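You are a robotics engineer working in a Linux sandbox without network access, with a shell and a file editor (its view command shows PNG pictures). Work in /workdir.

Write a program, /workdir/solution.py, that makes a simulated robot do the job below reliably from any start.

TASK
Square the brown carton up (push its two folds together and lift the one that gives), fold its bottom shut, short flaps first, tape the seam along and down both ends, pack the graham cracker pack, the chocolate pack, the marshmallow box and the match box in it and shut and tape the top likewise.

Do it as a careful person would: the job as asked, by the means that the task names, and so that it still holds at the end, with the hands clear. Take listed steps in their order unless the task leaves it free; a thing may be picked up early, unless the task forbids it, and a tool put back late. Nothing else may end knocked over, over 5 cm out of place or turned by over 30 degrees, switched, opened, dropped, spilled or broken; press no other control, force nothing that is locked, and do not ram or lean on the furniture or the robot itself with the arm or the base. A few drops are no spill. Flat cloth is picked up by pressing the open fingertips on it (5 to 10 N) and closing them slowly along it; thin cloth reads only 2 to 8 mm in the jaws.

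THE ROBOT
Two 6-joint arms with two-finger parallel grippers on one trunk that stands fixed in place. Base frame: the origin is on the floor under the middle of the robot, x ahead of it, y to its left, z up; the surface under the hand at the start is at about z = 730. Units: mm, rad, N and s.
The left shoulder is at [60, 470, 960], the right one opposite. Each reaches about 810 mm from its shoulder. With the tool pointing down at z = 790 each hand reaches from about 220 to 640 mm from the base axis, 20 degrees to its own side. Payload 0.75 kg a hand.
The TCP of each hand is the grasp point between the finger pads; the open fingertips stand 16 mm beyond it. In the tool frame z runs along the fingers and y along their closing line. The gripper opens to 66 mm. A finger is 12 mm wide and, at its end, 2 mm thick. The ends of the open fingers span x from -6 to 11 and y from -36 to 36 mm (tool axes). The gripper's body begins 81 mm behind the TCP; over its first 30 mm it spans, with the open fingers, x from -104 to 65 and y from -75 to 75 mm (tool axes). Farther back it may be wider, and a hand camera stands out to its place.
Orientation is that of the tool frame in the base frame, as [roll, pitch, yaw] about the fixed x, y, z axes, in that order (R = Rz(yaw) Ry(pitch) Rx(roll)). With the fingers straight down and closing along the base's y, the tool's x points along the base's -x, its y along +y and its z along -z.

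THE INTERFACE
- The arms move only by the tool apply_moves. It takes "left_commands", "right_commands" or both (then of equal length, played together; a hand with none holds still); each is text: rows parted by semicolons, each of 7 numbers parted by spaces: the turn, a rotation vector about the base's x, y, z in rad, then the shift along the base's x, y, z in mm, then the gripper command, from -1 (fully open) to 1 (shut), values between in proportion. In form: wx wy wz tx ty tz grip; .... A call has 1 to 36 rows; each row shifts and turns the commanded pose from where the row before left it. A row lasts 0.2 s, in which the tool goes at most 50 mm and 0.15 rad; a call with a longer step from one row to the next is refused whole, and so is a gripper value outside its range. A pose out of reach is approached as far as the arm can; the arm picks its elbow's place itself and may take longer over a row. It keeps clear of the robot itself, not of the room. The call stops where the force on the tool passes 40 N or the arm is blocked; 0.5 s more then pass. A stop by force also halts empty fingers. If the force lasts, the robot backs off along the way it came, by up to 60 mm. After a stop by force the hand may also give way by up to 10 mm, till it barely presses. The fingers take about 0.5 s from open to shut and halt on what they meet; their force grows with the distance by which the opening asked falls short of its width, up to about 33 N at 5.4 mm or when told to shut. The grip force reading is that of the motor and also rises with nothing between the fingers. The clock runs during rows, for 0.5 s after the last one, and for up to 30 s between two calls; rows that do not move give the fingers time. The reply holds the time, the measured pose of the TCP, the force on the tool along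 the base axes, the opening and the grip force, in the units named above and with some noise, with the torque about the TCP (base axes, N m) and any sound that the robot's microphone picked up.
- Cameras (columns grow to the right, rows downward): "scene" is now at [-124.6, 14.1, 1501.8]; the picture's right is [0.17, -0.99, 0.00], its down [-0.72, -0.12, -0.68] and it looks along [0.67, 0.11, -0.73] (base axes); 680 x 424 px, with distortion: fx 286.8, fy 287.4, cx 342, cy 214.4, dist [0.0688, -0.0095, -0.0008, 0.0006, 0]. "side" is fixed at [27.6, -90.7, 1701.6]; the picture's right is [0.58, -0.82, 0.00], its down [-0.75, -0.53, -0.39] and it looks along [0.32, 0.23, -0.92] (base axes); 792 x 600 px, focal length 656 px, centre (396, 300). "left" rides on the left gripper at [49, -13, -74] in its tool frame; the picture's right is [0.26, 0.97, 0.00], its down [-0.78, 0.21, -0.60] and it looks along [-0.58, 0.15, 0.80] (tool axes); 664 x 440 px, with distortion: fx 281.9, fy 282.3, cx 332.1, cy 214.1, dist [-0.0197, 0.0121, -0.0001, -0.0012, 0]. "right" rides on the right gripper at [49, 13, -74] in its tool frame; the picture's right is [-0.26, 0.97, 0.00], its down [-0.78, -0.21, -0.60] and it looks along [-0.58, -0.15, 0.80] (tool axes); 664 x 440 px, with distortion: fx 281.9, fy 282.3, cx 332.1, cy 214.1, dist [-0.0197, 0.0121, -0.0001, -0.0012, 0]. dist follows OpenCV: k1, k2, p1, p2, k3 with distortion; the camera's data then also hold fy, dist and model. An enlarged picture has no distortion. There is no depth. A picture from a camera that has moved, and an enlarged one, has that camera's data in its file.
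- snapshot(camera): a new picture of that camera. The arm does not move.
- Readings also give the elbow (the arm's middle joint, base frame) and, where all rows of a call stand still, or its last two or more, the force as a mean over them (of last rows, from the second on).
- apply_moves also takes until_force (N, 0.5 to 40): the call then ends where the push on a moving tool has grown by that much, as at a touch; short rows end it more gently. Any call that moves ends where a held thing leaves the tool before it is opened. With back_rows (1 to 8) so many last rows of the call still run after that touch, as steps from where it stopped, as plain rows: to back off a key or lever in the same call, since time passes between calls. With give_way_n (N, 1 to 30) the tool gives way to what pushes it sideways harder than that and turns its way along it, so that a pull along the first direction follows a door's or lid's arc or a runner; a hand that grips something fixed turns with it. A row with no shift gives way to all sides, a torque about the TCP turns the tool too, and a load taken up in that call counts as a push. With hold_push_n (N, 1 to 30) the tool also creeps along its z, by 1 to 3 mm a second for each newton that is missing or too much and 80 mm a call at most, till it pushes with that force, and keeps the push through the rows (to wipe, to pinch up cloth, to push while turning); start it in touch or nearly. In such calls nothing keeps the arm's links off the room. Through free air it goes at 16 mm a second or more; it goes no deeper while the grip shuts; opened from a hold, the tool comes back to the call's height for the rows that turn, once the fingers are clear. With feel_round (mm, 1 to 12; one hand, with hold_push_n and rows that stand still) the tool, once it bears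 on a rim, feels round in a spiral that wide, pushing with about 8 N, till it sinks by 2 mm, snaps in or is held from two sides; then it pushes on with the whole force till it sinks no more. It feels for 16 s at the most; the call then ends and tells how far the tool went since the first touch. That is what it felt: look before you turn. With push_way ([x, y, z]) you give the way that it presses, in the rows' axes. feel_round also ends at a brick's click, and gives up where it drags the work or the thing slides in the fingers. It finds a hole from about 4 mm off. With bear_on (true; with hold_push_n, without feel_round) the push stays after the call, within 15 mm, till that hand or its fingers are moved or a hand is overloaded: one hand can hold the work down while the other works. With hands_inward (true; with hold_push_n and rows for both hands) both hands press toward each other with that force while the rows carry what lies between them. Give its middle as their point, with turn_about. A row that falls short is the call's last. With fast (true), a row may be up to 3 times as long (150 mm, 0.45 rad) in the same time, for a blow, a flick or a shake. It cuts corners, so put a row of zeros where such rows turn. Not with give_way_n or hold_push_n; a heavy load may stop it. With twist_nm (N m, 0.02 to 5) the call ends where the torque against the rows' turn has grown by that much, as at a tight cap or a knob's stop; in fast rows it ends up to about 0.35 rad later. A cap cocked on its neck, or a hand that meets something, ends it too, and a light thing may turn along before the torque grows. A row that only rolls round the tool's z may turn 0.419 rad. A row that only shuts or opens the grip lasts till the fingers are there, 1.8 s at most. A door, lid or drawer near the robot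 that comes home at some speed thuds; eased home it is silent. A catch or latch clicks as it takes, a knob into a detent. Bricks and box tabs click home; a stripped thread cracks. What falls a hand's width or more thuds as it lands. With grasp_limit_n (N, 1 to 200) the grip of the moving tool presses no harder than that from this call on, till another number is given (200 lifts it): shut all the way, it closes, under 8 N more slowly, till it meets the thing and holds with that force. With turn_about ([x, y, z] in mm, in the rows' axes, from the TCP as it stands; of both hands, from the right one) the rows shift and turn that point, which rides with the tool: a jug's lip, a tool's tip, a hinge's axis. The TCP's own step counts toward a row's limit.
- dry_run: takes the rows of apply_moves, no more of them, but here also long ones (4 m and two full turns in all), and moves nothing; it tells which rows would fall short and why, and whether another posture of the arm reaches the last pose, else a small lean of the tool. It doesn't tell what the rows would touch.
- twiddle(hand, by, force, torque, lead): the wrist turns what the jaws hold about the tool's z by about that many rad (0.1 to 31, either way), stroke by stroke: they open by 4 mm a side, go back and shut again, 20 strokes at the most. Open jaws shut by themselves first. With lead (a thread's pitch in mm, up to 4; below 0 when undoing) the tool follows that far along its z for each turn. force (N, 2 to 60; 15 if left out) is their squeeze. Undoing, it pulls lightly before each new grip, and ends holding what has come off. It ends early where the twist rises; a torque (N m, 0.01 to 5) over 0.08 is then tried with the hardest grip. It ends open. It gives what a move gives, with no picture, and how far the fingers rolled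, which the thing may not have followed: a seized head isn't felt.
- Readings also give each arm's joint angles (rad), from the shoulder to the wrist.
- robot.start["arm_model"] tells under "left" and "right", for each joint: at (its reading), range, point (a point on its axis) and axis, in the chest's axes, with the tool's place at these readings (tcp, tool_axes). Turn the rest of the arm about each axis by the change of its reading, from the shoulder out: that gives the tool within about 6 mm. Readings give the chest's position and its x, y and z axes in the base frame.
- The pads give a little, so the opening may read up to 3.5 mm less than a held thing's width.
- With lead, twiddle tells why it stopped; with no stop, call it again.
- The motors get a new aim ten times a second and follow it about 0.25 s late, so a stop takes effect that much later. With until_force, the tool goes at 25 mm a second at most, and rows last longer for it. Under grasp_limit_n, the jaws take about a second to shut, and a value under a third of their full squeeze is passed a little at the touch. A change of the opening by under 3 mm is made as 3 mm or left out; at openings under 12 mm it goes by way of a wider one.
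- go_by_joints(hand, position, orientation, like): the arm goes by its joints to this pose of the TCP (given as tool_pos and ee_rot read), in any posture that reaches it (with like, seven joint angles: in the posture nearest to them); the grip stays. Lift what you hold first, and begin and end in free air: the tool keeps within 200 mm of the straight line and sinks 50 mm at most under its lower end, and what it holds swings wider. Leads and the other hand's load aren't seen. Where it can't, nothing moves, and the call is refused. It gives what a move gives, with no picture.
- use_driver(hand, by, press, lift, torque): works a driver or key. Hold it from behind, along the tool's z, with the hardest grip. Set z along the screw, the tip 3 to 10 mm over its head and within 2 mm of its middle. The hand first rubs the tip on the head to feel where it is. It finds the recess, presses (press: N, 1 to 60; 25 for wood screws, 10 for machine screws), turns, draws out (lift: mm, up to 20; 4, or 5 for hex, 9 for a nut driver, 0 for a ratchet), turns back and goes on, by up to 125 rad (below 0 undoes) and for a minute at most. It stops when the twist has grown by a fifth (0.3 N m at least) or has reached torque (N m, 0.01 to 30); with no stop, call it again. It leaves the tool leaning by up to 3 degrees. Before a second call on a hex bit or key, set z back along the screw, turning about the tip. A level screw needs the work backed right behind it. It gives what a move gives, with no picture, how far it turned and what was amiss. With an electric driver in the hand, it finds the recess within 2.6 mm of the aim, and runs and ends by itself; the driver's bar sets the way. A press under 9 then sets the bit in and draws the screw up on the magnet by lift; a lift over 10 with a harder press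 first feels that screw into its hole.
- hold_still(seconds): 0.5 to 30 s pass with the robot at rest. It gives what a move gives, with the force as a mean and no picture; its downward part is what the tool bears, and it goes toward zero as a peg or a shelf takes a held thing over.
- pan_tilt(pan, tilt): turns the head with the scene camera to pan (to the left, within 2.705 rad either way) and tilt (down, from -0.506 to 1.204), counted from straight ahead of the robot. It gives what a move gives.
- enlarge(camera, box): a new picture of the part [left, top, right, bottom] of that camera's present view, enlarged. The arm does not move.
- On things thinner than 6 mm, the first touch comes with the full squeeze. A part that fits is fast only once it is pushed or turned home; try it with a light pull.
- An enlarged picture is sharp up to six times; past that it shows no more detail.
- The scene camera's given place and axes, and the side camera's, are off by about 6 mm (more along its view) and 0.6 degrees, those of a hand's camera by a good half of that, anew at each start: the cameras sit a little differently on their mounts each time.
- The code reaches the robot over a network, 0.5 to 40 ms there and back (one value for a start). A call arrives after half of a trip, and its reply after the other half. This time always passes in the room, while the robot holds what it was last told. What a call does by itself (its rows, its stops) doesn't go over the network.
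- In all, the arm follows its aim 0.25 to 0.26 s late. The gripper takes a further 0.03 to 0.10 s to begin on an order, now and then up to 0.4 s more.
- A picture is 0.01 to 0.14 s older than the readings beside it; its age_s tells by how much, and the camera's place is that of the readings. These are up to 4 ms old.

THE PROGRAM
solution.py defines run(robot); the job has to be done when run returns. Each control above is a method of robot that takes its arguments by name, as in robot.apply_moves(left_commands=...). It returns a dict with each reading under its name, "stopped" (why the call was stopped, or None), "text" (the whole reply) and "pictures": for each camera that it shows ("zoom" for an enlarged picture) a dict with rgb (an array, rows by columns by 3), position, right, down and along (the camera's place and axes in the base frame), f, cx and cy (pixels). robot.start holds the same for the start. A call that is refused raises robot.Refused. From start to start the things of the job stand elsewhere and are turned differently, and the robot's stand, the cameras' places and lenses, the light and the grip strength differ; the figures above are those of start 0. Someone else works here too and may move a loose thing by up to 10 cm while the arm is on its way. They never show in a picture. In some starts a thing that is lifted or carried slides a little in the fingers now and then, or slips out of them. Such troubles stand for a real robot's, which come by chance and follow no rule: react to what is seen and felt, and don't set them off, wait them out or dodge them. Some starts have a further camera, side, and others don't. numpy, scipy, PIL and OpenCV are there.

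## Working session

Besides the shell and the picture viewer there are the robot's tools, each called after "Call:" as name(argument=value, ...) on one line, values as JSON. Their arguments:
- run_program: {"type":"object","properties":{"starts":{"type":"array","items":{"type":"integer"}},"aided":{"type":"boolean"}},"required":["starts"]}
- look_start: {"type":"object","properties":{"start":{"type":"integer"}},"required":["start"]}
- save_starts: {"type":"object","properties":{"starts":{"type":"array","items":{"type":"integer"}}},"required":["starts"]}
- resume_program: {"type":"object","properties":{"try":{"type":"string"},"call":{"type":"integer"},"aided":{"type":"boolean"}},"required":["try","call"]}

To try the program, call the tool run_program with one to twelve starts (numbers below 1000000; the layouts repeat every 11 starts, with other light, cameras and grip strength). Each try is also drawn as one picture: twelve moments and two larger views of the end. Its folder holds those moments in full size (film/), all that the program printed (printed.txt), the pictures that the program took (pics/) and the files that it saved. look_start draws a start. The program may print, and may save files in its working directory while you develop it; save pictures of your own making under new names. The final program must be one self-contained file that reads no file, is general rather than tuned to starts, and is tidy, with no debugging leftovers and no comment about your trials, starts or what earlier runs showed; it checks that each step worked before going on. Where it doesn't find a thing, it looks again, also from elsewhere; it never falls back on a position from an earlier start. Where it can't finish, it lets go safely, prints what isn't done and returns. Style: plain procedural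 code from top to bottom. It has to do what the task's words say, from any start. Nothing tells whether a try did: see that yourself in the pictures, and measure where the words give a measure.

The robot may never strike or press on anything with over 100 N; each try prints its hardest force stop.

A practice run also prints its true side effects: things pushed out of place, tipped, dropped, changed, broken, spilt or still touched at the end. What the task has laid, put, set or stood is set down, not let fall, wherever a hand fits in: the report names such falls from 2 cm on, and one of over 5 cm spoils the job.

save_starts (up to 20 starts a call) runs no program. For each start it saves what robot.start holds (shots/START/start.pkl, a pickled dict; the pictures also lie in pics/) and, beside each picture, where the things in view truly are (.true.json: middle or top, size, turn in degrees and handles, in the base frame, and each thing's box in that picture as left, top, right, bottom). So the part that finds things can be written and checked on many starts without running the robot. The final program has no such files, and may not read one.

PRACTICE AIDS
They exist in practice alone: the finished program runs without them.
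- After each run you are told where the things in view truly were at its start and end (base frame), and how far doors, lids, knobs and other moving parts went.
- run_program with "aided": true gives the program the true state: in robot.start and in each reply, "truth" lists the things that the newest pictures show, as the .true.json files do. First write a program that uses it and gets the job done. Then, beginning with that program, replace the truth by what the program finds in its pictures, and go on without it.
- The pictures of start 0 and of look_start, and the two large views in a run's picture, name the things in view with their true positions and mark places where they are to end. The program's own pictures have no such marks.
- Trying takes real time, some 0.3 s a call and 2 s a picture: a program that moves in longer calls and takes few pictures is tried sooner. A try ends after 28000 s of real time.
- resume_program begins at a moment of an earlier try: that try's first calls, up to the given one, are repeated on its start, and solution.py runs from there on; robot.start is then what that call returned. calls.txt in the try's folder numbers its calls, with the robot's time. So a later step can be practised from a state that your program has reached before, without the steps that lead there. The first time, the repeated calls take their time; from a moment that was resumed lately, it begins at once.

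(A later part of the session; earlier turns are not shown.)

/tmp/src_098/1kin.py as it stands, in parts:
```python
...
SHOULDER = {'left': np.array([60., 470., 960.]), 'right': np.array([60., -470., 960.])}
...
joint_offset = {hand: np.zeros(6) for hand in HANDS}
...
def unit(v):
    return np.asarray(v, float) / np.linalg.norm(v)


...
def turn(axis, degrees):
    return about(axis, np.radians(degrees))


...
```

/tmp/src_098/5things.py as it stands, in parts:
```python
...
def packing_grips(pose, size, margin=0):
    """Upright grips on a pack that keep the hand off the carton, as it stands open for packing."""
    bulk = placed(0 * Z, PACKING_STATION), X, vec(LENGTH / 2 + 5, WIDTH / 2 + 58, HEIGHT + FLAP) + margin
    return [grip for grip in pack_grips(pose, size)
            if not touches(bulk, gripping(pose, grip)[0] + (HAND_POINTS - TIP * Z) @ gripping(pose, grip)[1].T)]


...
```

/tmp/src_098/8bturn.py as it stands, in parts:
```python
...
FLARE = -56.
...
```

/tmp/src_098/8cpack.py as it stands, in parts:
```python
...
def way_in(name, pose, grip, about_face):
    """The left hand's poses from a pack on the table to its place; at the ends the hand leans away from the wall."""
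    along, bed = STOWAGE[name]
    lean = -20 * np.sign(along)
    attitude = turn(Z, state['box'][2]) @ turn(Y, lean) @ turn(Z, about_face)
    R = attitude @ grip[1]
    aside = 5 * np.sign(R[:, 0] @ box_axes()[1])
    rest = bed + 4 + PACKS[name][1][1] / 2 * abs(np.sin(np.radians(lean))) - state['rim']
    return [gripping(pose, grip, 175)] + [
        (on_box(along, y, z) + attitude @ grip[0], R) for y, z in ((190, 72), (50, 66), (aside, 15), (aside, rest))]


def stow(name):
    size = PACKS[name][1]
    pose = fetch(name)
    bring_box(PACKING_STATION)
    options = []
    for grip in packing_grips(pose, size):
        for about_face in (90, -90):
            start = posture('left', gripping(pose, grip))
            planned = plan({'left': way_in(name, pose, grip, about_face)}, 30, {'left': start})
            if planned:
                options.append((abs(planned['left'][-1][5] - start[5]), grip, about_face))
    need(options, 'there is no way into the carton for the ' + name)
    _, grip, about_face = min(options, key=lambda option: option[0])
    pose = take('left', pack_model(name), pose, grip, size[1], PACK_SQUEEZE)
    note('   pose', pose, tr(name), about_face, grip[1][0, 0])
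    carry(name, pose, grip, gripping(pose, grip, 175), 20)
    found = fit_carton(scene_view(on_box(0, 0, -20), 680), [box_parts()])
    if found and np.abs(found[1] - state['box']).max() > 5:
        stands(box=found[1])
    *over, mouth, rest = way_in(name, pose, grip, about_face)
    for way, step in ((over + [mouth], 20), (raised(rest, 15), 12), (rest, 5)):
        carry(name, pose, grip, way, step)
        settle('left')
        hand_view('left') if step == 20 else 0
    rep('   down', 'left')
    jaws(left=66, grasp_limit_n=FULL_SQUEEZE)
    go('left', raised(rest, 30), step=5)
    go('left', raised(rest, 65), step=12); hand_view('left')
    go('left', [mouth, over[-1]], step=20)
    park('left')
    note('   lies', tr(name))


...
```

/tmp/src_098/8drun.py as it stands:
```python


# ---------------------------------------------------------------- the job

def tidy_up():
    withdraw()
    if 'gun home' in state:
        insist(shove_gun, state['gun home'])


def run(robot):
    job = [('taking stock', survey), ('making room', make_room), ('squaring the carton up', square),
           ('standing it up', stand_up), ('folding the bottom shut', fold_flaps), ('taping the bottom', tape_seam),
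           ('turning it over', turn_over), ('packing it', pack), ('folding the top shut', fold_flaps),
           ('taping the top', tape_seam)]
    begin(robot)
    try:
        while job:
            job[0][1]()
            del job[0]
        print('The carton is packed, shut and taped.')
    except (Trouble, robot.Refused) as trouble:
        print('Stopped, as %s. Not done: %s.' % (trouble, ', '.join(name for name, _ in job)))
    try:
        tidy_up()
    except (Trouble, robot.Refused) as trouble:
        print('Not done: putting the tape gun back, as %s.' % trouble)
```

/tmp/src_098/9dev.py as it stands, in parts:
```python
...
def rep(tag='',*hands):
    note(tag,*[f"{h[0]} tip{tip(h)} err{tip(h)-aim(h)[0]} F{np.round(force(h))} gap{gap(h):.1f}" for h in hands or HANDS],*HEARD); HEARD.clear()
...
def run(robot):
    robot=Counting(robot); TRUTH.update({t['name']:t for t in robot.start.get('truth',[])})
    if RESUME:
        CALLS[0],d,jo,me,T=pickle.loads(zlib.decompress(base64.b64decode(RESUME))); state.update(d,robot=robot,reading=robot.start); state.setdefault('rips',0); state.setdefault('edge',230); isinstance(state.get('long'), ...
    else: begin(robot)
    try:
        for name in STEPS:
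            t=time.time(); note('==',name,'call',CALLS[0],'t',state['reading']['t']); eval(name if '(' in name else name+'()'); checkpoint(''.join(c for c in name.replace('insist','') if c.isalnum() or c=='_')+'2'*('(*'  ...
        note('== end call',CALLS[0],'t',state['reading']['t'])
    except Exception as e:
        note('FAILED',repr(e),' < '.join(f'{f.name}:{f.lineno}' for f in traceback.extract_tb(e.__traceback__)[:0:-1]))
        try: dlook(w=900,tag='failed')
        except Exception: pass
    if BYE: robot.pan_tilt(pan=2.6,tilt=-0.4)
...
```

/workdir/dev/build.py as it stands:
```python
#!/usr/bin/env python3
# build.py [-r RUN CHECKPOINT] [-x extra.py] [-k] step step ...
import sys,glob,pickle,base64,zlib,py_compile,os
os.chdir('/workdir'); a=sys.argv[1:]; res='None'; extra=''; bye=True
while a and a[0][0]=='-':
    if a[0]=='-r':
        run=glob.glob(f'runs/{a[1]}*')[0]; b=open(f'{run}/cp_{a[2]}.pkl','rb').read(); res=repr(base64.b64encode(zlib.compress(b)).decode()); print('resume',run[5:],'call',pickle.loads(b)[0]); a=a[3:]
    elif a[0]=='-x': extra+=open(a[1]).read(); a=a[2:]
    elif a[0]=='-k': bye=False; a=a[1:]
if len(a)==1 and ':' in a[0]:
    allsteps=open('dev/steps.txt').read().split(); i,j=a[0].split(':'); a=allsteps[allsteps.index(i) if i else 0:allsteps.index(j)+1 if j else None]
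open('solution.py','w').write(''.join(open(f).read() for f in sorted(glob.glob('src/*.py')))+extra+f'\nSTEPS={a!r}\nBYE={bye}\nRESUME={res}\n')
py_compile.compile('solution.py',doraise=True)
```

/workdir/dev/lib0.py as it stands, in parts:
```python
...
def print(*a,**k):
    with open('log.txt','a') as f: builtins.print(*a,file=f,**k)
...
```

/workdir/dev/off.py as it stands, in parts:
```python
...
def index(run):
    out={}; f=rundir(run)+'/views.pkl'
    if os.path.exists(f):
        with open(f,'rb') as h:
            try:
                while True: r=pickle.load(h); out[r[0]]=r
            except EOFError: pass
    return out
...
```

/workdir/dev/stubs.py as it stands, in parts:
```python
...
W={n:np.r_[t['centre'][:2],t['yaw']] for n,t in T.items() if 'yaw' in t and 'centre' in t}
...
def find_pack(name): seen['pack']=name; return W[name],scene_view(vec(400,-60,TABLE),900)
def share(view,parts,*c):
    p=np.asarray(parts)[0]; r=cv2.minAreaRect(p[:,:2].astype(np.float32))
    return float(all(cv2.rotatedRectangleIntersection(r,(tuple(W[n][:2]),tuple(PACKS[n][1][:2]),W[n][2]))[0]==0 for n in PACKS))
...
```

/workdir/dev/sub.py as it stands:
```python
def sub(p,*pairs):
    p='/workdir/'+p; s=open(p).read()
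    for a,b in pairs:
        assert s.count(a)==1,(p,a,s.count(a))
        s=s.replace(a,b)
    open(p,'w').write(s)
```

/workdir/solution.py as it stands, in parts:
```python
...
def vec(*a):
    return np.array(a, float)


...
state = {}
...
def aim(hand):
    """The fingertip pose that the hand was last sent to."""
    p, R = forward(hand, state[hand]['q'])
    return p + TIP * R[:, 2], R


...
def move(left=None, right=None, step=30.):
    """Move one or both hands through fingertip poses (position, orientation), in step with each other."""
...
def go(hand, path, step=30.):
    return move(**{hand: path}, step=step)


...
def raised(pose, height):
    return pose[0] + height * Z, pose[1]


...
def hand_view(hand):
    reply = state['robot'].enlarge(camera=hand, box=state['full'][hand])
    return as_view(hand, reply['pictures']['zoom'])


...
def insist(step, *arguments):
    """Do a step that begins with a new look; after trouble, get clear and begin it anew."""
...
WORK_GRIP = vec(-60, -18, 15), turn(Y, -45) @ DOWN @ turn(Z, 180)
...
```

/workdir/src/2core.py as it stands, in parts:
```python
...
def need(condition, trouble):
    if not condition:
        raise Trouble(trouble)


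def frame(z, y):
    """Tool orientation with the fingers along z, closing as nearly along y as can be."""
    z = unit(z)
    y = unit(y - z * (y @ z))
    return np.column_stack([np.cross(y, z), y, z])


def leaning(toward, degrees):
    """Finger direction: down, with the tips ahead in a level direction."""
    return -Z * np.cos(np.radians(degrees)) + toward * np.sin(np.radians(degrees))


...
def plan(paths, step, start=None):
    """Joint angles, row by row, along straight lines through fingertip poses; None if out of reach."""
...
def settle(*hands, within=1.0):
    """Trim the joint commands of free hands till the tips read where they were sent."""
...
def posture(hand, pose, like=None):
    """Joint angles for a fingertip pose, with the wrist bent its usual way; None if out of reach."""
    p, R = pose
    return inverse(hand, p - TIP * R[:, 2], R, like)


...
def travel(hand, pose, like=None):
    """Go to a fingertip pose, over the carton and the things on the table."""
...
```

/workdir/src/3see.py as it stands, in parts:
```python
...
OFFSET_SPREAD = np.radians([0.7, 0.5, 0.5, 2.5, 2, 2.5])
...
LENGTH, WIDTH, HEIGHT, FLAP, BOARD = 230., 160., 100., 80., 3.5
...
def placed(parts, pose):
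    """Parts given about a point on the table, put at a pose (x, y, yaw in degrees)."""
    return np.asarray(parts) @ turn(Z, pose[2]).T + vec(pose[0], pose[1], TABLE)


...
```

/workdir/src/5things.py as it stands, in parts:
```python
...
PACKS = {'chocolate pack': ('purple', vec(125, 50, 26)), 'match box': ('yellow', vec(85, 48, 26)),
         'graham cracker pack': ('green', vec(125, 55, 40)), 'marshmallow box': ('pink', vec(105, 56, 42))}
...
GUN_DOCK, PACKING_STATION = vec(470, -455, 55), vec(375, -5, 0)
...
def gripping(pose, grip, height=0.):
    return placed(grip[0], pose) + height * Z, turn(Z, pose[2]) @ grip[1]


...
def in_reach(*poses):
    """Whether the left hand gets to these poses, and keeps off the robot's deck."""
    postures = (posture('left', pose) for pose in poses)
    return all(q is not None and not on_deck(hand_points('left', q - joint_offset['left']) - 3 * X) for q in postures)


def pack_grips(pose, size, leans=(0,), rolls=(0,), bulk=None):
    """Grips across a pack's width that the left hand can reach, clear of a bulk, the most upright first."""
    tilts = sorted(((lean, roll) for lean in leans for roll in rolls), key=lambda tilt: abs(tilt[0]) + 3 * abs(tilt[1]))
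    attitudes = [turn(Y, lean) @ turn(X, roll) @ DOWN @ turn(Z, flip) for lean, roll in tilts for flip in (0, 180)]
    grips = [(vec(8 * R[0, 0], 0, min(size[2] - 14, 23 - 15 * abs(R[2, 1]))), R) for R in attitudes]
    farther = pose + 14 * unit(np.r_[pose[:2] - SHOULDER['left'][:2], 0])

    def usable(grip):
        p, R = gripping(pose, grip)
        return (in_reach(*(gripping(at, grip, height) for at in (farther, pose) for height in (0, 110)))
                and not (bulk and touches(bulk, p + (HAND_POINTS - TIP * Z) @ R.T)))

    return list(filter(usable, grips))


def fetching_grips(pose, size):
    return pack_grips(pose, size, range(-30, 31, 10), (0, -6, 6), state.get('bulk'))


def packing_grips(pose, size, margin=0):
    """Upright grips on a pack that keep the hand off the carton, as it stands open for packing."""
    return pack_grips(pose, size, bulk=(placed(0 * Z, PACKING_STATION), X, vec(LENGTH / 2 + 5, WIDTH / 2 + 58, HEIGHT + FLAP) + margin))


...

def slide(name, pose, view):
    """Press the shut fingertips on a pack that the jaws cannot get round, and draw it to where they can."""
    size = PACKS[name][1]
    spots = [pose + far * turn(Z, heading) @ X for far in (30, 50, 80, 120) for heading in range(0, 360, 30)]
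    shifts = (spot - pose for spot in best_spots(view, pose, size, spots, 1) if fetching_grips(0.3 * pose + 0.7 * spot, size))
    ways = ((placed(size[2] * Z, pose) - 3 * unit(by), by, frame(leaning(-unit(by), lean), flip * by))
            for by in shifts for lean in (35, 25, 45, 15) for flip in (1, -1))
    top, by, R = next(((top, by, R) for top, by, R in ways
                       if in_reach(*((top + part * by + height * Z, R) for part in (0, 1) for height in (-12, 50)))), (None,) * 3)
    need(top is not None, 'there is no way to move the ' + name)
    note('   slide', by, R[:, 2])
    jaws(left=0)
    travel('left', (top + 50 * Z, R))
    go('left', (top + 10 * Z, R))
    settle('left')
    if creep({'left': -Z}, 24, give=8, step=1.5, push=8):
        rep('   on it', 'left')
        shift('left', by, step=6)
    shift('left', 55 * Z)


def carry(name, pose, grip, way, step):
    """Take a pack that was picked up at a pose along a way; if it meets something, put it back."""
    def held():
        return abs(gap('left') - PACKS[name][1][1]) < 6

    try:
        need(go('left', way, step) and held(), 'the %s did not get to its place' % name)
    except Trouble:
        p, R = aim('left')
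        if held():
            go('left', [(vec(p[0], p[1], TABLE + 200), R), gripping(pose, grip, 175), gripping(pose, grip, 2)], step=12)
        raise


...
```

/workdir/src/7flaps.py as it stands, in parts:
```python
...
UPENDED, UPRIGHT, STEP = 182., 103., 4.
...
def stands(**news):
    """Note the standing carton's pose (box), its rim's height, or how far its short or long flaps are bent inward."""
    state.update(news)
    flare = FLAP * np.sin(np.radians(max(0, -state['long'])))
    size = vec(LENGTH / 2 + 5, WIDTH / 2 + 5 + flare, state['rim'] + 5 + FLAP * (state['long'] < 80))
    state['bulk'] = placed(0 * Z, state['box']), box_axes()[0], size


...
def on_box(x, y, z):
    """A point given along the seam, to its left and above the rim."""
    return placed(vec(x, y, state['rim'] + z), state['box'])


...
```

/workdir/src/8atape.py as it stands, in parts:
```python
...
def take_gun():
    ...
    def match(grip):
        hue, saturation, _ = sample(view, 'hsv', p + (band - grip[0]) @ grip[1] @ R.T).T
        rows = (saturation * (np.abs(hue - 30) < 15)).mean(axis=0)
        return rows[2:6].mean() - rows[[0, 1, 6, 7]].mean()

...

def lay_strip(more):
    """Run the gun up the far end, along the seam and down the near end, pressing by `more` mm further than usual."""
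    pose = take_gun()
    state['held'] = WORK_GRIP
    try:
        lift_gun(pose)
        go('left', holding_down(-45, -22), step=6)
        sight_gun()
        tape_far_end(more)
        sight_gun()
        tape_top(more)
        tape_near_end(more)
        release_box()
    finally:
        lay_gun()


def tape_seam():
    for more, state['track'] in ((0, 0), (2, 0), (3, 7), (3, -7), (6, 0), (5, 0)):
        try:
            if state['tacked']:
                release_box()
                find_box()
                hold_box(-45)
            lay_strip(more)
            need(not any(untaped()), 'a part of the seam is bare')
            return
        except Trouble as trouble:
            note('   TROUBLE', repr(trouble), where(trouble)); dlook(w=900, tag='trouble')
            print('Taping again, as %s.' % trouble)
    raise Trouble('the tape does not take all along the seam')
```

```bash
cd /workdir; python3 - <<'E'
import sys; sys.path.insert(0,'dev')
from sub import sub
sub('src/8atape.py',
('''    for more, state['track'] in ((0, 0), (2, 0), (3, 7), (3, -7), (6, 0), (5, 0)):
''','''    for more, track in ((0, 0), (2, 0), (3, 7), (3, -7), (6, 0), (5, 0)):
'''),
("            lay_strip(more)\n","            lay_strip(more, track)\n"),
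('''def lay_strip(more):
    """Run the gun up the far end, along the seam and down the near end, pressing by `more` mm further than usual."""
    pose = take_gun()
    state['held'] = WORK_GRIP
''','''def lay_strip(more, track):
    """Run the gun up the far end, along the seam and down the near end, `more` mm deeper and `track` mm to the left."""
    pose = take_gun()
    state.update(held=WORK_GRIP, track=track)
'''))
sub('src/8cpack.py',
("        hand_view('left') if step == 20 else 0\n",""),
("    go('left', raised(rest, 65), step=12); hand_view('left')\n","    go('left', raised(rest, 65), step=12)\n"))
sub('src/8drun.py',
('''    job = [('taking stock', survey), ('making room', make_room), ('squaring the carton up', square),
           ('standing it up', stand_up), ('folding the bottom shut', fold_flaps), ('taping the bottom', tape_seam),
           ('turning it over', turn_over), ('packing it', pack), ('folding the top shut', fold_flaps),
           ('taping the top', tape_seam)]
''','''    job = [('taking stock', survey), ('making room', make_room), ('squaring the carton up', lambda: insist(square)),
           ('standing it up', lambda: insist(stand_up)), ('folding the bottom shut', lambda: insist(fold_flaps)),
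           ('taping the bottom', tape_seam), ('turning it over', turn_over), ('packing it', pack),
           ('folding the top shut', lambda: insist(fold_flaps)), ('taping the top', tape_seam)]
'''))
sub('src/9dev.py',("state.setdefault('rips',0);","state.setdefault('rips',0); state.setdefault('track',0);"))
E
cat > dev/final.py <<'E'
#!/usr/bin/env python3
# writes the solution without the development statements
import glob,re,ast,sys
src=''.join(open(f).read() for f in sorted(glob.glob('/workdir/src/*.py')) if '9dev' not in f)
DEV=('note','rep','dlook','gunlog')
out=''.join(l for l in src.splitlines(True) if not re.match(r'\s*(%s)\('%'|'.join(DEV),l))
tree=ast.parse(out)
names={n.id for n in ast.walk(tree) if isinstance(n,ast.Name)}
print('dev names left:',names&{*DEV,'where','tr','true_box','true_tube','open'})
import builtins
defined={n.name for n in ast.walk(tree) if isinstance(n,(ast.FunctionDef,ast.ClassDef))}|{n.id for n in ast.walk(tree) if isinstance(n,ast.Name) and isinstance(n.ctx,ast.Store)}|{a.arg for n in ast.walk(tree) if isinstance(n,ast.arguments) for a in n.args+[x for x in (n.vararg,n.kwarg) if x]}|{'cv2','np','least_squares','Rotation','trouble'}
print('undefined:',names-defined-set(dir(builtins)))
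loaded={n.id for n in ast.walk(tree) if isinstance(n,ast.Name) and isinstance(n.ctx,ast.Load)}
print('unused globals:',[x for n in tree.body for x in ([n.name] if hasattr(n,'name') else [m.id for m in ast.walk(n) if isinstance(m,ast.Name) and isinstance(m.ctx,ast.Store)]) if x not in loaded and x!='run'])
for f in tree.body:
    if isinstance(f,ast.FunctionDef):
        N=[n for n in ast.walk(f) if isinstance(n,ast.Name)]; u={n.id for n in N if isinstance(n.ctx,ast.Store)}-{n.id for n in N if isinstance(n.ctx,ast.Load)}-{'_'}
        if u: print('unused in',f.name,u)
open(sys.argv[1] if len(sys.argv)>1 else '/workdir/solution.py','w').write(out); print(out.count('\n'),'lines, longest',max(map(len,out.split('\n'))))
E
python3 dev/final.py /tmp/final.py; python3 dev/build.py :; sed -i "s/^def share(view,parts,\*c):\$/def best_spots(view,pose,size,spots,most):\n    ok=lambda s: all(cv2.rotatedRectangleIntersection((tuple(s[:2]),tuple(size[:2]+(30,36)),s[2]),(tuple(W[n][:2]),tuple(PACKS[n][1][:2]),W[n][2]))[0]==0 for n in PACKS if n!=seen['pack'])\n    return sorted((s for s in spots if most==1 or ok(s)),key=lambda s:np.linalg.norm(s-pose)+200*(not ok(s)))\n&/" dev/stubs.py; cat >> dev/stubs.py <<'E'
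_shift=shift
def shift(hand,by,step=30.):
    if __import__('inspect').stack(0)[1].function=='slide' and by[2]==0: W[seen['pack']]=W[seen['pack']]+.88*by; seen.pop('dragged',0) if 0 else 0
    return _shift(hand,by,step)
def creep(ways,most,give=4.,step=2.,push=0):
    if give==6: seen['dragged']=1
    move(**{h:(aim(h)[0]+w*min(most/2,14),aim(h)[1]) for h,w in ways.items()}); return True
for _n,_v in eval(__import__('os').environ.get('PUT','{}')).items(): W[next(n for n in W if n.startswith(_n))]=vec(*_v)
E
time python3 -W ignore dev/mock.py all | cut -c1-250
```

```text
dev names left: set()
undefined: set()
unused globals: []
unused in survey {'numbers', 'doubt'}
1735 lines, longest 143
0 ok 455 moves 1080.7 s
   tight: take/l r584 j0.15 d36; carry/l r594 j0.14 d42; fold_short/r r588 j0.27 d204; set_upright/r r589 j0.24 d15; stow/l r594 j0.15 d85;
1 ok 438 moves 1050.4 s
   tight: take/l r584 j0.11 d96; carry/l r594 j0.13 d85; fold_short/r r588 j0.27 d204; set_upright/r r589 j0.24 d15; stow/l r594 j0.15 d85;
2 ok 472 moves 1104.0 s
   tight: carry/l r594 j0.09 d85; drag/l r580 j0.07 d120; fold_short/r r588 j0.27 d204; set_upright/r r589 j0.24 d15; stow/l r594 j0.10 d85;
3 ok 450 moves 1057.4 s
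   tight: take/l r584 j0.11 d58; carry/l r594 j0.09 d58; fold_short/r r588 j0.27 d204; set_upright/r r589 j0.24 d15; stow/l r594 j0.10 d85;
4 ok 452 moves 1067.2 s
   tight: take/l r583 j0.15 d46; carry/l r594 j0.09 d46; fold_short/r r588 j0.27 d204; set_upright/r r589 j0.24 d15; stow/l r594 j0.10 d85;
5 ok 445 moves 1050.5 s
   tight: slide/l r358 j0.59 d15; carry/l r594 j0.14 d25; fold_short/r r588 j0.27 d204; set_upright/r r589 j0.24 d15; stow/l r594 j0.15 d85;
6 ok 438 moves 1041.0 s
   tight: carry/l r594 j0.14 d29; fold_short/r r588 j0.27 d204; set_upright/r r589 j0.24 d15; stow/l r594 j0.15 d85;
Trying again, as there is no way into the carton for the match box.
Trying again, as there is no way into the carton for the match box.
Trying again, as there is no way into the carton for the match box.
7 ["FAILED Trouble('there is no way into the carton for the match box') need:118 < need:24 < stow:1711 < insist:692 < pack:1757 < <module>:1"] 265 moves 664.3 s
   tight: take/l r586 j0.13 d130; carry/l r594 j0.09 d85; fold_short/r r588 j0.29 d208; set_upright/r r589 j0.24 d15; stow/l r594 j0.10 d85;
8 ok 425 moves 1034.1 s
   tight: fold_short/r r588 j0.27 d204; set_upright/r r589 j0.24 d15; carry/l r594 j0.14 d42; stow/l r594 j0.15 d85;
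9 ok 439 moves 1040.7 s
   tight: take/l r584 j0.11 d31; carry/l r594 j0.13 d42; fold_short/r r588 j0.27 d204; set_upright/r r589 j0.24 d15; stow/l r594 j0.15 d85;
10 ok 437 moves 1041.9 s
   tight: take/l r576 j0.12 d55; carry/l r594 j0.05 d55; relay/l r588 j0.02 d324; fold_short/r r588 j0.27 d204; set_upright/r r589 j0.24 d15; stow/l r594 j0.15 d85;
real	0m52.261s
user	0m51.201s
sys	0m1.860s
```

```bash
cd /workdir; cat > dev/reachmap.py <<'E'
exec(open('/workdir/dev/off.py').read())
def note(*a): pass
rng=np.random.default_rng(0); bad=[]; n=0
for k in range(int(sys.argv[1])):
    joint_offset['left']=rng.normal(size=6)*OFFSET_SPREAD
    name=list(PACKS)[k%4]; size=PACKS[name][1]; pose=vec(rng.uniform(230,680),rng.uniform(150,500),rng.uniform(-180,180))
    stands(box=PACKING_STATION+rng.uniform(-1,1,3)*(9,9,5),rim=UPRIGHT,short=0,long=FLARE)
    G=packing_grips(pose,size)
    if not G: continue
    n+=1
    if not any(plan({'left':way_in(name,pose,g,a)},30,{'left':posture('left',gripping(pose,g))}) for g in G for a in (90,-90)):
        bad.append(1); print(name,pose,len(G),'r',np.linalg.norm(pose[:2]-SHOULDER['left'][:2]).round(),[[ (lambda q: None if q is None else round(q[5],1))(posture('left',w)) for w in way_in(name,pose,g,a)] for g in G for a in (90,-90)]) if len(bad)<25 else 0
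print(len(bad),'of',n)
E
python3 -W ignore dev/reachmap.py 2500 | cut -c1-230
```

```text
graham cracker pack [638.1 397.6 -50.3] 1 r 583.0 [[None, np.float64(-2.3), np.float64(-2.5), np.float64(-2.6), np.float64(-2.6)], [None, np.float64(0.8), np.float64(0.6), np.float64(0.6), np.float64(0.6)]]
match box [ 597.7  253.8 -123.4] 1 r 579.0 [[None, np.float64(0.8), np.float64(0.6), np.float64(0.6), np.float64(0.5)], [None, np.float64(-2.3), np.float64(-2.5), np.float64(-2.6), np.float64(-2.6)]]
match box [ 597.9  242.  -158.8] 1 r 584.0 [[None, np.float64(0.8), np.float64(0.6), np.float64(0.5), np.float64(0.5)], [None, np.float64(-2.4), np.float64(-2.5), np.float64(-2.6), np.float64(-2.7)]]
chocolate pack [627.1 321.7 138.4] 1 r 586.0 [[None, np.float64(0.8), np.float64(0.6), np.float64(0.6), np.float64(0.6)], [None, np.float64(-2.3), np.float64(-2.6), np.float64(-2.7), np.float64(-2.6)]]
graham cracker pack [592.  237.1 108. ] 1 r 581.0 [[None, np.float64(0.9), np.float64(0.7), np.float64(0.7), np.float64(0.7)], [None, np.float64(-2.2), np.float64(-2.4), np.float64(-2.5), np.float64(-2.5)]]
graham cracker pack [623.6 330.6  42.6] 1 r 581.0 [[None, np.float64(-2.3), np.float64(-2.5), np.float64(-2.5), np.float64(-2.5)], [None, np.float64(0.9), np.float64(0.7), np.float64(0.6), np.float64(0.6)]]
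graham cracker pack [639.5 487.5  62. ] 1 r 580.0 [[None, np.float64(-2.2), np.float64(-2.4), np.float64(-2.5), np.float64(-2.5)], [None, np.float64(0.9), np.float64(0.7), np.float64(0.7), np.float64(0.7)]]
marshmallow box [598.2 267.1  65.5] 2 r 575.0 [[None, np.float64(-2.4), np.float64(-2.6), np.float64(-2.6), np.float64(-2.6)], [None, np.float64(0.8), np.float64(0.6), np.float64(0.6), np.float64(0.6)], [None, np.float64(0.8), np.
match box [570.7 184.7 -57.7] 1 r 585.0 [[None, np.float64(-2.5), np.float64(-2.6), np.float64(-2.6), np.float64(-2.7)], [None, np.float64(0.7), np.float64(0.6), np.float64(0.5), np.float64(0.4)]]
graham cracker pack [642.5 429.3  -7.2] 1 r 584.0 [[None, np.float64(-2.2), np.float64(-2.4), np.float64(-2.5), np.float64(-2.5)], [None, np.float64(0.9), np.float64(0.7), np.float64(0.7), np.float64(0.7)]]
chocolate pack [642.7 430.1  36.8] 1 r 584.0 [[None, np.float64(-2.2), np.float64(-2.5), np.float64(-2.6), np.float64(-2.5)], [None, np.float64(0.9), np.float64(0.7), np.float64(0.6), np.float64(0.7)]]
marshmallow box [632.7 418.1  90.2] 2 r 575.0 [[None, np.float64(-2.4), np.float64(-2.6), np.float64(-2.6), np.float64(-2.6)], [None, np.float64(0.8), np.float64(0.6), np.float64(0.5), np.float64(0.5)], [None, np.float64(0.8), np.
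match box [ 568.1  188.5 -132.3] 1 r 581.0 [[None, np.float64(0.8), np.float64(0.6), np.float64(0.6), np.float64(0.5)], [None, np.float64(-2.4), np.float64(-2.5), np.float64(-2.6), np.float64(-2.6)]]
marshmallow box [638.2 448.   58.6] 1 r 579.0 [[None, np.float64(-2.4), np.float64(-2.6), np.float64(-2.6), np.float64(-2.6)], [None, np.float64(0.8), np.float64(0.6), np.float64(0.6), np.float64(0.6)]]
marshmallow box [358.9 218.4 102.5] 1 r 391.0 [[np.float64(-2.5), np.float64(-2.3), np.float64(-2.5), None, np.float64(-2.6)], [np.float64(-2.5), np.float64(0.8), np.float64(0.6), np.float64(0.6), np.float64(0.6)]]
graham cracker pack [638.4 394.7 -36.9] 1 r 583.0 [[None, np.float64(-2.4), np.float64(-2.5), np.float64(-2.6), np.float64(-2.6)], [None, np.float64(0.8), np.float64(0.6), np.float64(0.6), np.float64(0.6)]]
chocolate pack [ 580.1  214.3 -106.5] 1 r 580.0 [[None, np.float64(-2.3), np.float64(-2.5), np.float64(-2.6), np.float64(-2.5)], [None, np.float64(0.9), np.float64(0.6), np.float64(0.6), np.float64(0.7)]]
chocolate pack [610.4 275.4 -70. ] 1 r 584.0 [[None, np.float64(-2.3), np.float64(-2.5), np.float64(-2.6), np.float64(-2.5)], [None, np.float64(0.9), np.float64(0.7), np.float64(0.6), np.float64(0.7)]]
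graham cracker pack [641.7 462.2 -37.5] 1 r 582.0 [[None, np.float64(-2.3), np.float64(-2.5), np.float64(-2.6), np.float64(-2.6)], [None, np.float64(0.8), np.float64(0.6), np.float64(0.6), np.float64(0.6)]]
match box [617.5 290.1 -38.8] 1 r 586.0 [[None, np.float64(-2.3), np.float64(-2.5), np.float64(-2.6), np.float64(-2.6)], [None, np.float64(0.8), np.float64(0.7), np.float64(0.6), np.float64(0.5)]]
marshmallow box [ 628.4  358.5 -139.7] 1 r 579.0 [[None, np.float64(0.7), np.float64(0.5), np.float64(0.5), np.float64(0.5)], [None, np.float64(-2.5), np.float64(-2.6), np.float64(-2.7), np.float64(-2.7)]]
marshmallow box [ 639.9  462.1 -118.6] 1 r 580.0 [[None, np.float64(0.9), np.float64(0.7), np.float64(0.6), np.float64(0.6)], [None, np.float64(-2.3), np.float64(-2.5), np.float64(-2.5), np.float64(-2.5)]]
22 of 1714
```

```bash
cd /workdir; python3 - <<'E'
import sys; sys.path.insert(0,'dev')
from sub import sub
sub('src/5things.py',
("for at in (farther, pose) for height in (0, 110)))","for at in (farther, pose) for height in (0, lift)))"),
("rolls=(0,), bulk=None):","rolls=(0,), bulk=None, lift=110):"),
('''    return pack_grips(pose, size, bulk=(placed(0 * Z, PACKING_STATION), X, vec(LENGTH / 2 + 5, WIDTH / 2 + 58, HEIGHT + FLAP) + margin))
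''','''    bulk = placed(0 * Z, PACKING_STATION), X, vec(LENGTH / 2 + 5, WIDTH / 2 + 58, HEIGHT + FLAP) + margin
    return pack_grips(pose, size, bulk=bulk, lift=175)
'''))
sub('src/8cpack.py',
('''    return [gripping(pose, grip, 175)] + [
''','''    halfway = (pose + np.r_[on_box(along, 190, 0)[:2], state['box'][2] + about_face]) / 2
    return [gripping(pose, grip, 175), gripping(halfway, grip, 175)] + [
'''),
("for about_face in (90, -90):","for about_face in (90, -90, 270, -270):"))
E
sed -i 's/for a in (90,-90))/for a in (90,-90,270,-270))/' dev/reachmap.py; python3 -W ignore dev/reachmap.py 4000 | cut -c1-230; python3 dev/build.py :;  python3 -W ignore dev/mock.py all | cut -c1-250 | grep -v tight
```

```text
0 of 2602
0 ok 455 moves 1081.5 s
1 ok 438 moves 1051.2 s
2 ok 472 moves 1104.8 s
3 ok 450 moves 1058.8 s
4 ok 452 moves 1066.8 s
5 ok 445 moves 1051.7 s
6 ok 438 moves 1042.0 s
7 ok 438 moves 1050.2 s
8 ok 425 moves 1033.5 s
9 ok 439 moves 1041.7 s
10 ok 437 moves 1041.3 s
```

```bash
cd /workdir; cat > dev/fetchmap.py <<'E'
exec(open('/workdir/dev/off.py').read())
import time
def note(*a): state['note']=a
class Found(Exception): pass
def jaws(*a,**k): raise Found
def best_spots(view,pose,size,spots,most): return sorted(spots,key=lambda s:np.linalg.norm(s-pose))
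rng=np.random.default_rng(int(sys.argv[2])); out={}; slow=0
for k in range(int(sys.argv[1])):
    joint_offset['left']=rng.normal(size=6)*OFFSET_SPREAD
    name=list(PACKS)[k%4]; size=PACKS[name][1]; pose=vec(rng.uniform(222,790),rng.uniform(-20,500),rng.uniform(-180,180)); r=np.linalg.norm(pose[:2]-SHOULDER['left'][:2])
    if r>760: continue
    state.pop('bulk',0)
    if k%3==0 and pose[1]>130: stands(box=PACKING_STATION,rim=UPRIGHT,short=0,long=FLARE)
    if packing_grips(pose,size): continue
    kind='relay' if fetching_grips(pose,size) else 'slide'; t=time.time()
    try: eval(kind)(name,pose,None)
    except Found: out[kind]=out.get(kind,0)+1
    except Trouble as e: print(kind,name,pose,round(r),'bulk' in state,e)
    slow=max(slow,time.time()-t)
print(out,slow)
E
(python3 -W ignore dev/fetchmap.py 500 0 & python3 -W ignore dev/fetchmap.py 500 1; wait) | cut -c1-150
```

```text
slide marshmallow box [ 710.9  108.5 -129.2] 745 False there is no way to move the marshmallow box
slide match box [777.7 286.7 -64.9] 741 True there is no way to move the match box
slide graham cracker pack [775.2 241.9  91.2] 751 True there is no way to move the graham cracker pack
slide marshmallow box [767.7 294.    5.5] 729 False there is no way to move the marshmallow box
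slide chocolate pack [711.8 120.7  62.4] 739 False there is no way to move the chocolate pack
slide graham cracker pack [748.5 196.9 -41.1] 741 False there is no way to move the graham cracker pack
slide graham cracker pack [ 702.   147.7 -124.3] 718 False there is no way to move the graham cracker pack
slide marshmallow box [653.1  19.2 -43.4] 745 False there is no way to move the marshmallow box
slide chocolate pack [726.9 170.7 123.1] 731 True there is no way to move the chocolate pack
slide graham cracker pack [ 658.    21.4 -141.9] 748 False there is no way to move the graham cracker pack
slide match box [755.8 307.1 -98.9] 715 True there is no way to move the match box
slide match box [704.8 131.5 -83.7] 728 False there is no way to move the match box
slide chocolate pack [673.2  58.8 -57.6] 738 False there is no way to move the chocolate pack
slide graham cracker pack [618.  -18.5 102.2] 742 False there is no way to move the graham cracker pack
slide graham cracker pack [ 606.5  -12.3 -130.2] 729 False there is no way to move the graham cracker pack
slide chocolate pack [ 675.8  116.9 -129.5] 710 False there is no way to move the chocolate pack
slide marshmallow box [736.7 184.4 152.6] 735 True there is no way to move the marshmallow box
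slide match box [ 696.8   65.7 -127.6] 754 False there is no way to move the match box
slide match box [677.5  45.  -45.8] 750 False there is no way to move the match box
slide graham cracker pack [605.8 -17.4  94.2] 732 False there is no way to move the graham cracker pack
slide chocolate pack [ 699.9  103.9 -136.6] 737 False there is no way to move the chocolate pack
slide graham cracker pack [ 633.6   74.1 -123.4] 697 False there is no way to move the graham cracker pack
slide graham cracker pack [784.  270.  -21.4] 751 True there is no way to move the graham cracker pack
slide graham cracker pack [759.3 179.   27.5] 757 False there is no way to move the graham cracker pack
slide graham cracker pack [ 730.2  198.8 -121.2] 723 False there is no way to move the graham cracker pack
slide marshmallow box [730.5 143.1  59.3] 746 False there is no way to move the marshmallow box
slide match box [687.6 108.2  36.9] 724 False there is no way to move the match box
slide chocolate pack [725.  128.3   0.2] 748 False there is no way to move the chocolate pack
slide match box [670.1  41.4  18.4] 746 False there is no way to move the match box
slide chocolate pack [673.5  70.3 -14.1] 732 False there is no way to move the chocolate pack
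slide match box [683.3 104.7  51.2] 722 False there is no way to move the match box
slide marshmallow box [745.7 197.4 -18.3] 738 False there is no way to move the marshmallow box
slide graham cracker pack [783.5 495.3 -92. ] 724 False there is no way to move the graham cracker pack
slide chocolate pack [671.7  73.5  25.8] 729 False there is no way to move the chocolate pack
slide graham cracker pack [731.9 189.5  49.1] 728 False there is no way to move the graham cracker pack
{'relay': 168, 'slide': 73} 0.789212703704834
slide match box [785.3 357.7 132.5] 734 True there is no way to move the match box
slide marshmallow box [679.4 121.   45.6] 711 False there is no way to move the marshmallow box
slide match box [715.3 153.5 -65.3] 728 False there is no way to move the match box
slide marshmallow box [ 650.7   20.6 -130.3] 742 False there is no way to move the marshmallow box
slide marshmallow box [ 665.9   41.9 -102.2] 742 False there is no way to move the marshmallow box
slide match box [782.7 289.4  27.6] 745 False there is no way to move the match box
slide graham cracker pack [682.5  51.4 -13.5] 750 False there is no way to move the graham cracker pack
slide match box [756.  274.3 144. ] 723 False there is no way to move the match box
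slide match box [720.9 166.2 -50.5] 727 True there is no way to move the match box
slide graham cracker pack [ 669.2   91.2 -142.7] 717 False there is no way to move the graham cracker pack
slide marshmallow box [ 694.3   73.7 -139.9] 748 False there is no way to move the marshmallow box
slide marshmallow box [672.9  23.1 163.4] 759 False there is no way to move the marshmallow box
slide chocolate pack [748.8 238.5 168.1] 727 False there is no way to move the chocolate pack
slide match box [ 751.7  193.4 -102.5] 745 False there is no way to move the match box
slide match box [ 681.4  109.5 -149.1] 718 False there is no way to move the match box
slide match box [ 783.2  473.8 -114.4] 723 True there is no way to move the match box
slide marshmallow box [721.2 133.8 -64. ] 742 False there is no way to move the marshmallow box
slide chocolate pack [ 730.2  131.9 -153.2] 751 False there is no way to move the chocolate pack
slide match box [ 749.3  317.5 -116.7] 706 False there is no way to move the match box
slide chocolate pack [ 757.4  270.1 -177.6] 725 False there is no way to move the chocolate pack
slide marshmallow box [749.6 193.3 174.9] 743 False there is no way to move the marshmallow box
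slide graham cracker pack [ 762.5  305.8 -104.6] 721 False there is no way to move the graham cracker pack
slide marshmallow box [682.9  80.  -94.9] 735 False there is no way to move the marshmallow box
slide marshmallow box [770.8 214.3 -41.7] 755 True there is no way to move the marshmallow box
slide chocolate pack [653.4 106.4  69. ] 696 False there is no way to move the chocolate pack
{'slide': 82, 'relay': 202} 0.7908809185028076
```

```bash
cd /workdir; python3 - <<'E'
s=open('src/5things.py').read()
a=s.index('def slide('); b=s.index('def carry(')
s=s[:a]+'''def slide(name, pose, view):
    """Press the shut fingertips on a pack that the jaws cannot get round, and draw it to where they can."""
    size = PACKS[name][1]

    def stroke(by, lean, flip):
        top = placed(size[2] * Z, pose) - 3 * unit(by)
        return [(p, frame(leaning(-unit(by), degrees), flip * by)) for p, degrees in ((top, lean), (top + by, min(lean, 28)))]

    spots = [pose + far * turn(Z, heading) @ X for far in (30, 50, 80, 120, 170) for heading in range(0, 360, 30)]
    shifts = (spot - pose for spot in best_spots(view, pose, size, spots, 1) if fetching_grips(0.2 * pose + 0.8 * spot, size))
    strokes = (stroke(by, lean, flip) for by in shifts for lean in (35, 25, 45, 15, 53) for flip in (1, -1))
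    start, end = next((ends for ends in strokes if in_reach(*(raised(at, height) for at in ends for height in (-12, 50)))), (None, None))
    need(start, 'there is no way to move the ' + name)
    note('   slide', end[0] - start[0], start[1][:, 2])
    jaws(left=0)
    travel('left', raised(start, 50))
    go('left', raised(start, 10))
    settle('left')
    if creep({'left': -Z}, 24, give=8, step=1.5, push=8):
        rep('   on it', 'left')
        go('left', raised(end, (aim('left')[0] - start[0])[2]), step=6)
    shift('left', 55 * Z)


'''+s[b:]
open('src/5things.py','w').write(s)
E
(python3 -W ignore dev/fetchmap.py 500 0 & python3 -W ignore dev/fetchmap.py 500 1; wait) | cut -c1-150
```

```text
slide match box [777.7 286.7 -64.9] 741 True there is no way to move the match box
slide graham cracker pack [775.2 241.9  91.2] 751 True there is no way to move the graham cracker pack
slide chocolate pack [711.8 120.7  62.4] 739 False there is no way to move the chocolate pack
slide graham cracker pack [ 658.    21.4 -141.9] 748 False there is no way to move the graham cracker pack
slide chocolate pack [673.2  58.8 -57.6] 738 False there is no way to move the chocolate pack
slide graham cracker pack [618.  -18.5 102.2] 742 False there is no way to move the graham cracker pack
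slide match box [ 696.8   65.7 -127.6] 754 False there is no way to move the match box
slide match box [677.5  45.  -45.8] 750 False there is no way to move the match box
slide graham cracker pack [784.  270.  -21.4] 751 True there is no way to move the graham cracker pack
slide graham cracker pack [759.3 179.   27.5] 757 False there is no way to move the graham cracker pack
slide marshmallow box [730.5 143.1  59.3] 746 False there is no way to move the marshmallow box
slide chocolate pack [725.  128.3   0.2] 748 False there is no way to move the chocolate pack
slide match box [670.1  41.4  18.4] 746 False there is no way to move the match box
{'relay': 168, 'slide': 95} 0.8788070678710938
slide marshmallow box [ 650.7   20.6 -130.3] 742 False there is no way to move the marshmallow box
slide match box [782.7 289.4  27.6] 745 False there is no way to move the match box
slide graham cracker pack [682.5  51.4 -13.5] 750 False there is no way to move the graham cracker pack
slide marshmallow box [ 694.3   73.7 -139.9] 748 False there is no way to move the marshmallow box
slide marshmallow box [672.9  23.1 163.4] 759 False there is no way to move the marshmallow box
slide match box [ 751.7  193.4 -102.5] 745 False there is no way to move the match box
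slide chocolate pack [ 730.2  131.9 -153.2] 751 False there is no way to move the chocolate pack
slide marshmallow box [749.6 193.3 174.9] 743 False there is no way to move the marshmallow box
slide marshmallow box [770.8 214.3 -41.7] 755 True there is no way to move the marshmallow box
{'slide': 98, 'relay': 202} 0.9761316776275635
```

```bash
cd /workdir && python3 dev/build.py : && timeout 570 python3 -W ignore dev/mock.py all q 2>&1 | tail -30
```

```text
0 ok 455 moves 1081.5 s
   tight: take/l r584 j0.15 d36; carry/l r594 j0.14 d42; fold_short/r r588 j0.27 d204; set_upright/r r589 j0.24 d15; stow/l r594 j0.15 d85;
1 ok 438 moves 1051.2 s
   tight: take/l r584 j0.11 d96; carry/l r594 j0.13 d85; fold_short/r r588 j0.27 d204; set_upright/r r589 j0.24 d15; stow/l r594 j0.15 d85;
Trying again, as the marshmallow box does not stay where it is put.
Trying again, as the marshmallow box does not stay where it is put.
Trying again, as the marshmallow box does not stay where it is put.
2 ["FAILED Trouble('the marshmallow box does not stay where it is put') fetch:992 < insist:692 < make_room:998 < <module>:1"] 236 moves 507.4 s
   tight:
3 ok 450 moves 1058.8 s
   tight: take/l r584 j0.11 d58; carry/l r594 j0.09 d58; fold_short/r r588 j0.27 d204; set_upright/r r589 j0.24 d15; stow/l r594 j0.10 d85;
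4 ok 452 moves 1066.8 s
   tight: take/l r583 j0.15 d46; carry/l r594 j0.09 d46; fold_short/r r588 j0.27 d204; set_upright/r r589 j0.24 d15; stow/l r594 j0.10 d85;
Trying again, as the graham cracker pack does not stay where it is put.
Trying again, as the graham cracker pack does not stay where it is put.
Trying again, as the graham cracker pack does not stay where it is put.
5 ["FAILED Trouble('the graham cracker pack does not stay where it is put') fetch:992 < insist:692 < make_room:998 < <module>:1"] 209 moves 359.7 s
   tight: slide/l r358 j0.59 d15;
6 ok 438 moves 1042.0 s
   tight: carry/l r594 j0.14 d29; fold_short/r r588 j0.27 d204; set_upright/r r589 j0.24 d15; stow/l r594 j0.15 d85;
7 ok 438 moves 1050.2 s
   tight: take/l r586 j0.13 d25; carry/l r594 j0.09 d42; fold_short/r r588 j0.27 d204; set_upright/r r589 j0.24 d15; stow/l r594 j0.10 d85;
8 ok 425 moves 1033.5 s
   tight: fold_short/r r588 j0.27 d204; set_upright/r r589 j0.24 d15; carry/l r594 j0.14 d42; stow/l r594 j0.15 d85;
9 ok 439 moves 1041.7 s
   tight: take/l r584 j0.11 d31; carry/l r594 j0.13 d42; fold_short/r r588 j0.27 d204; set_upright/r r589 j0.24 d15; stow/l r594 j0.15 d85;
10 ok 437 moves 1041.3 s
   tight: take/l r572 j0.12 d55; carry/l r594 j0.05 d55; relay/l r588 j0.02 d324; fold_short/r r588 j0.27 d204; set_upright/r r589 j0.24 d15; stow/l r594 j0.15 d85;
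```

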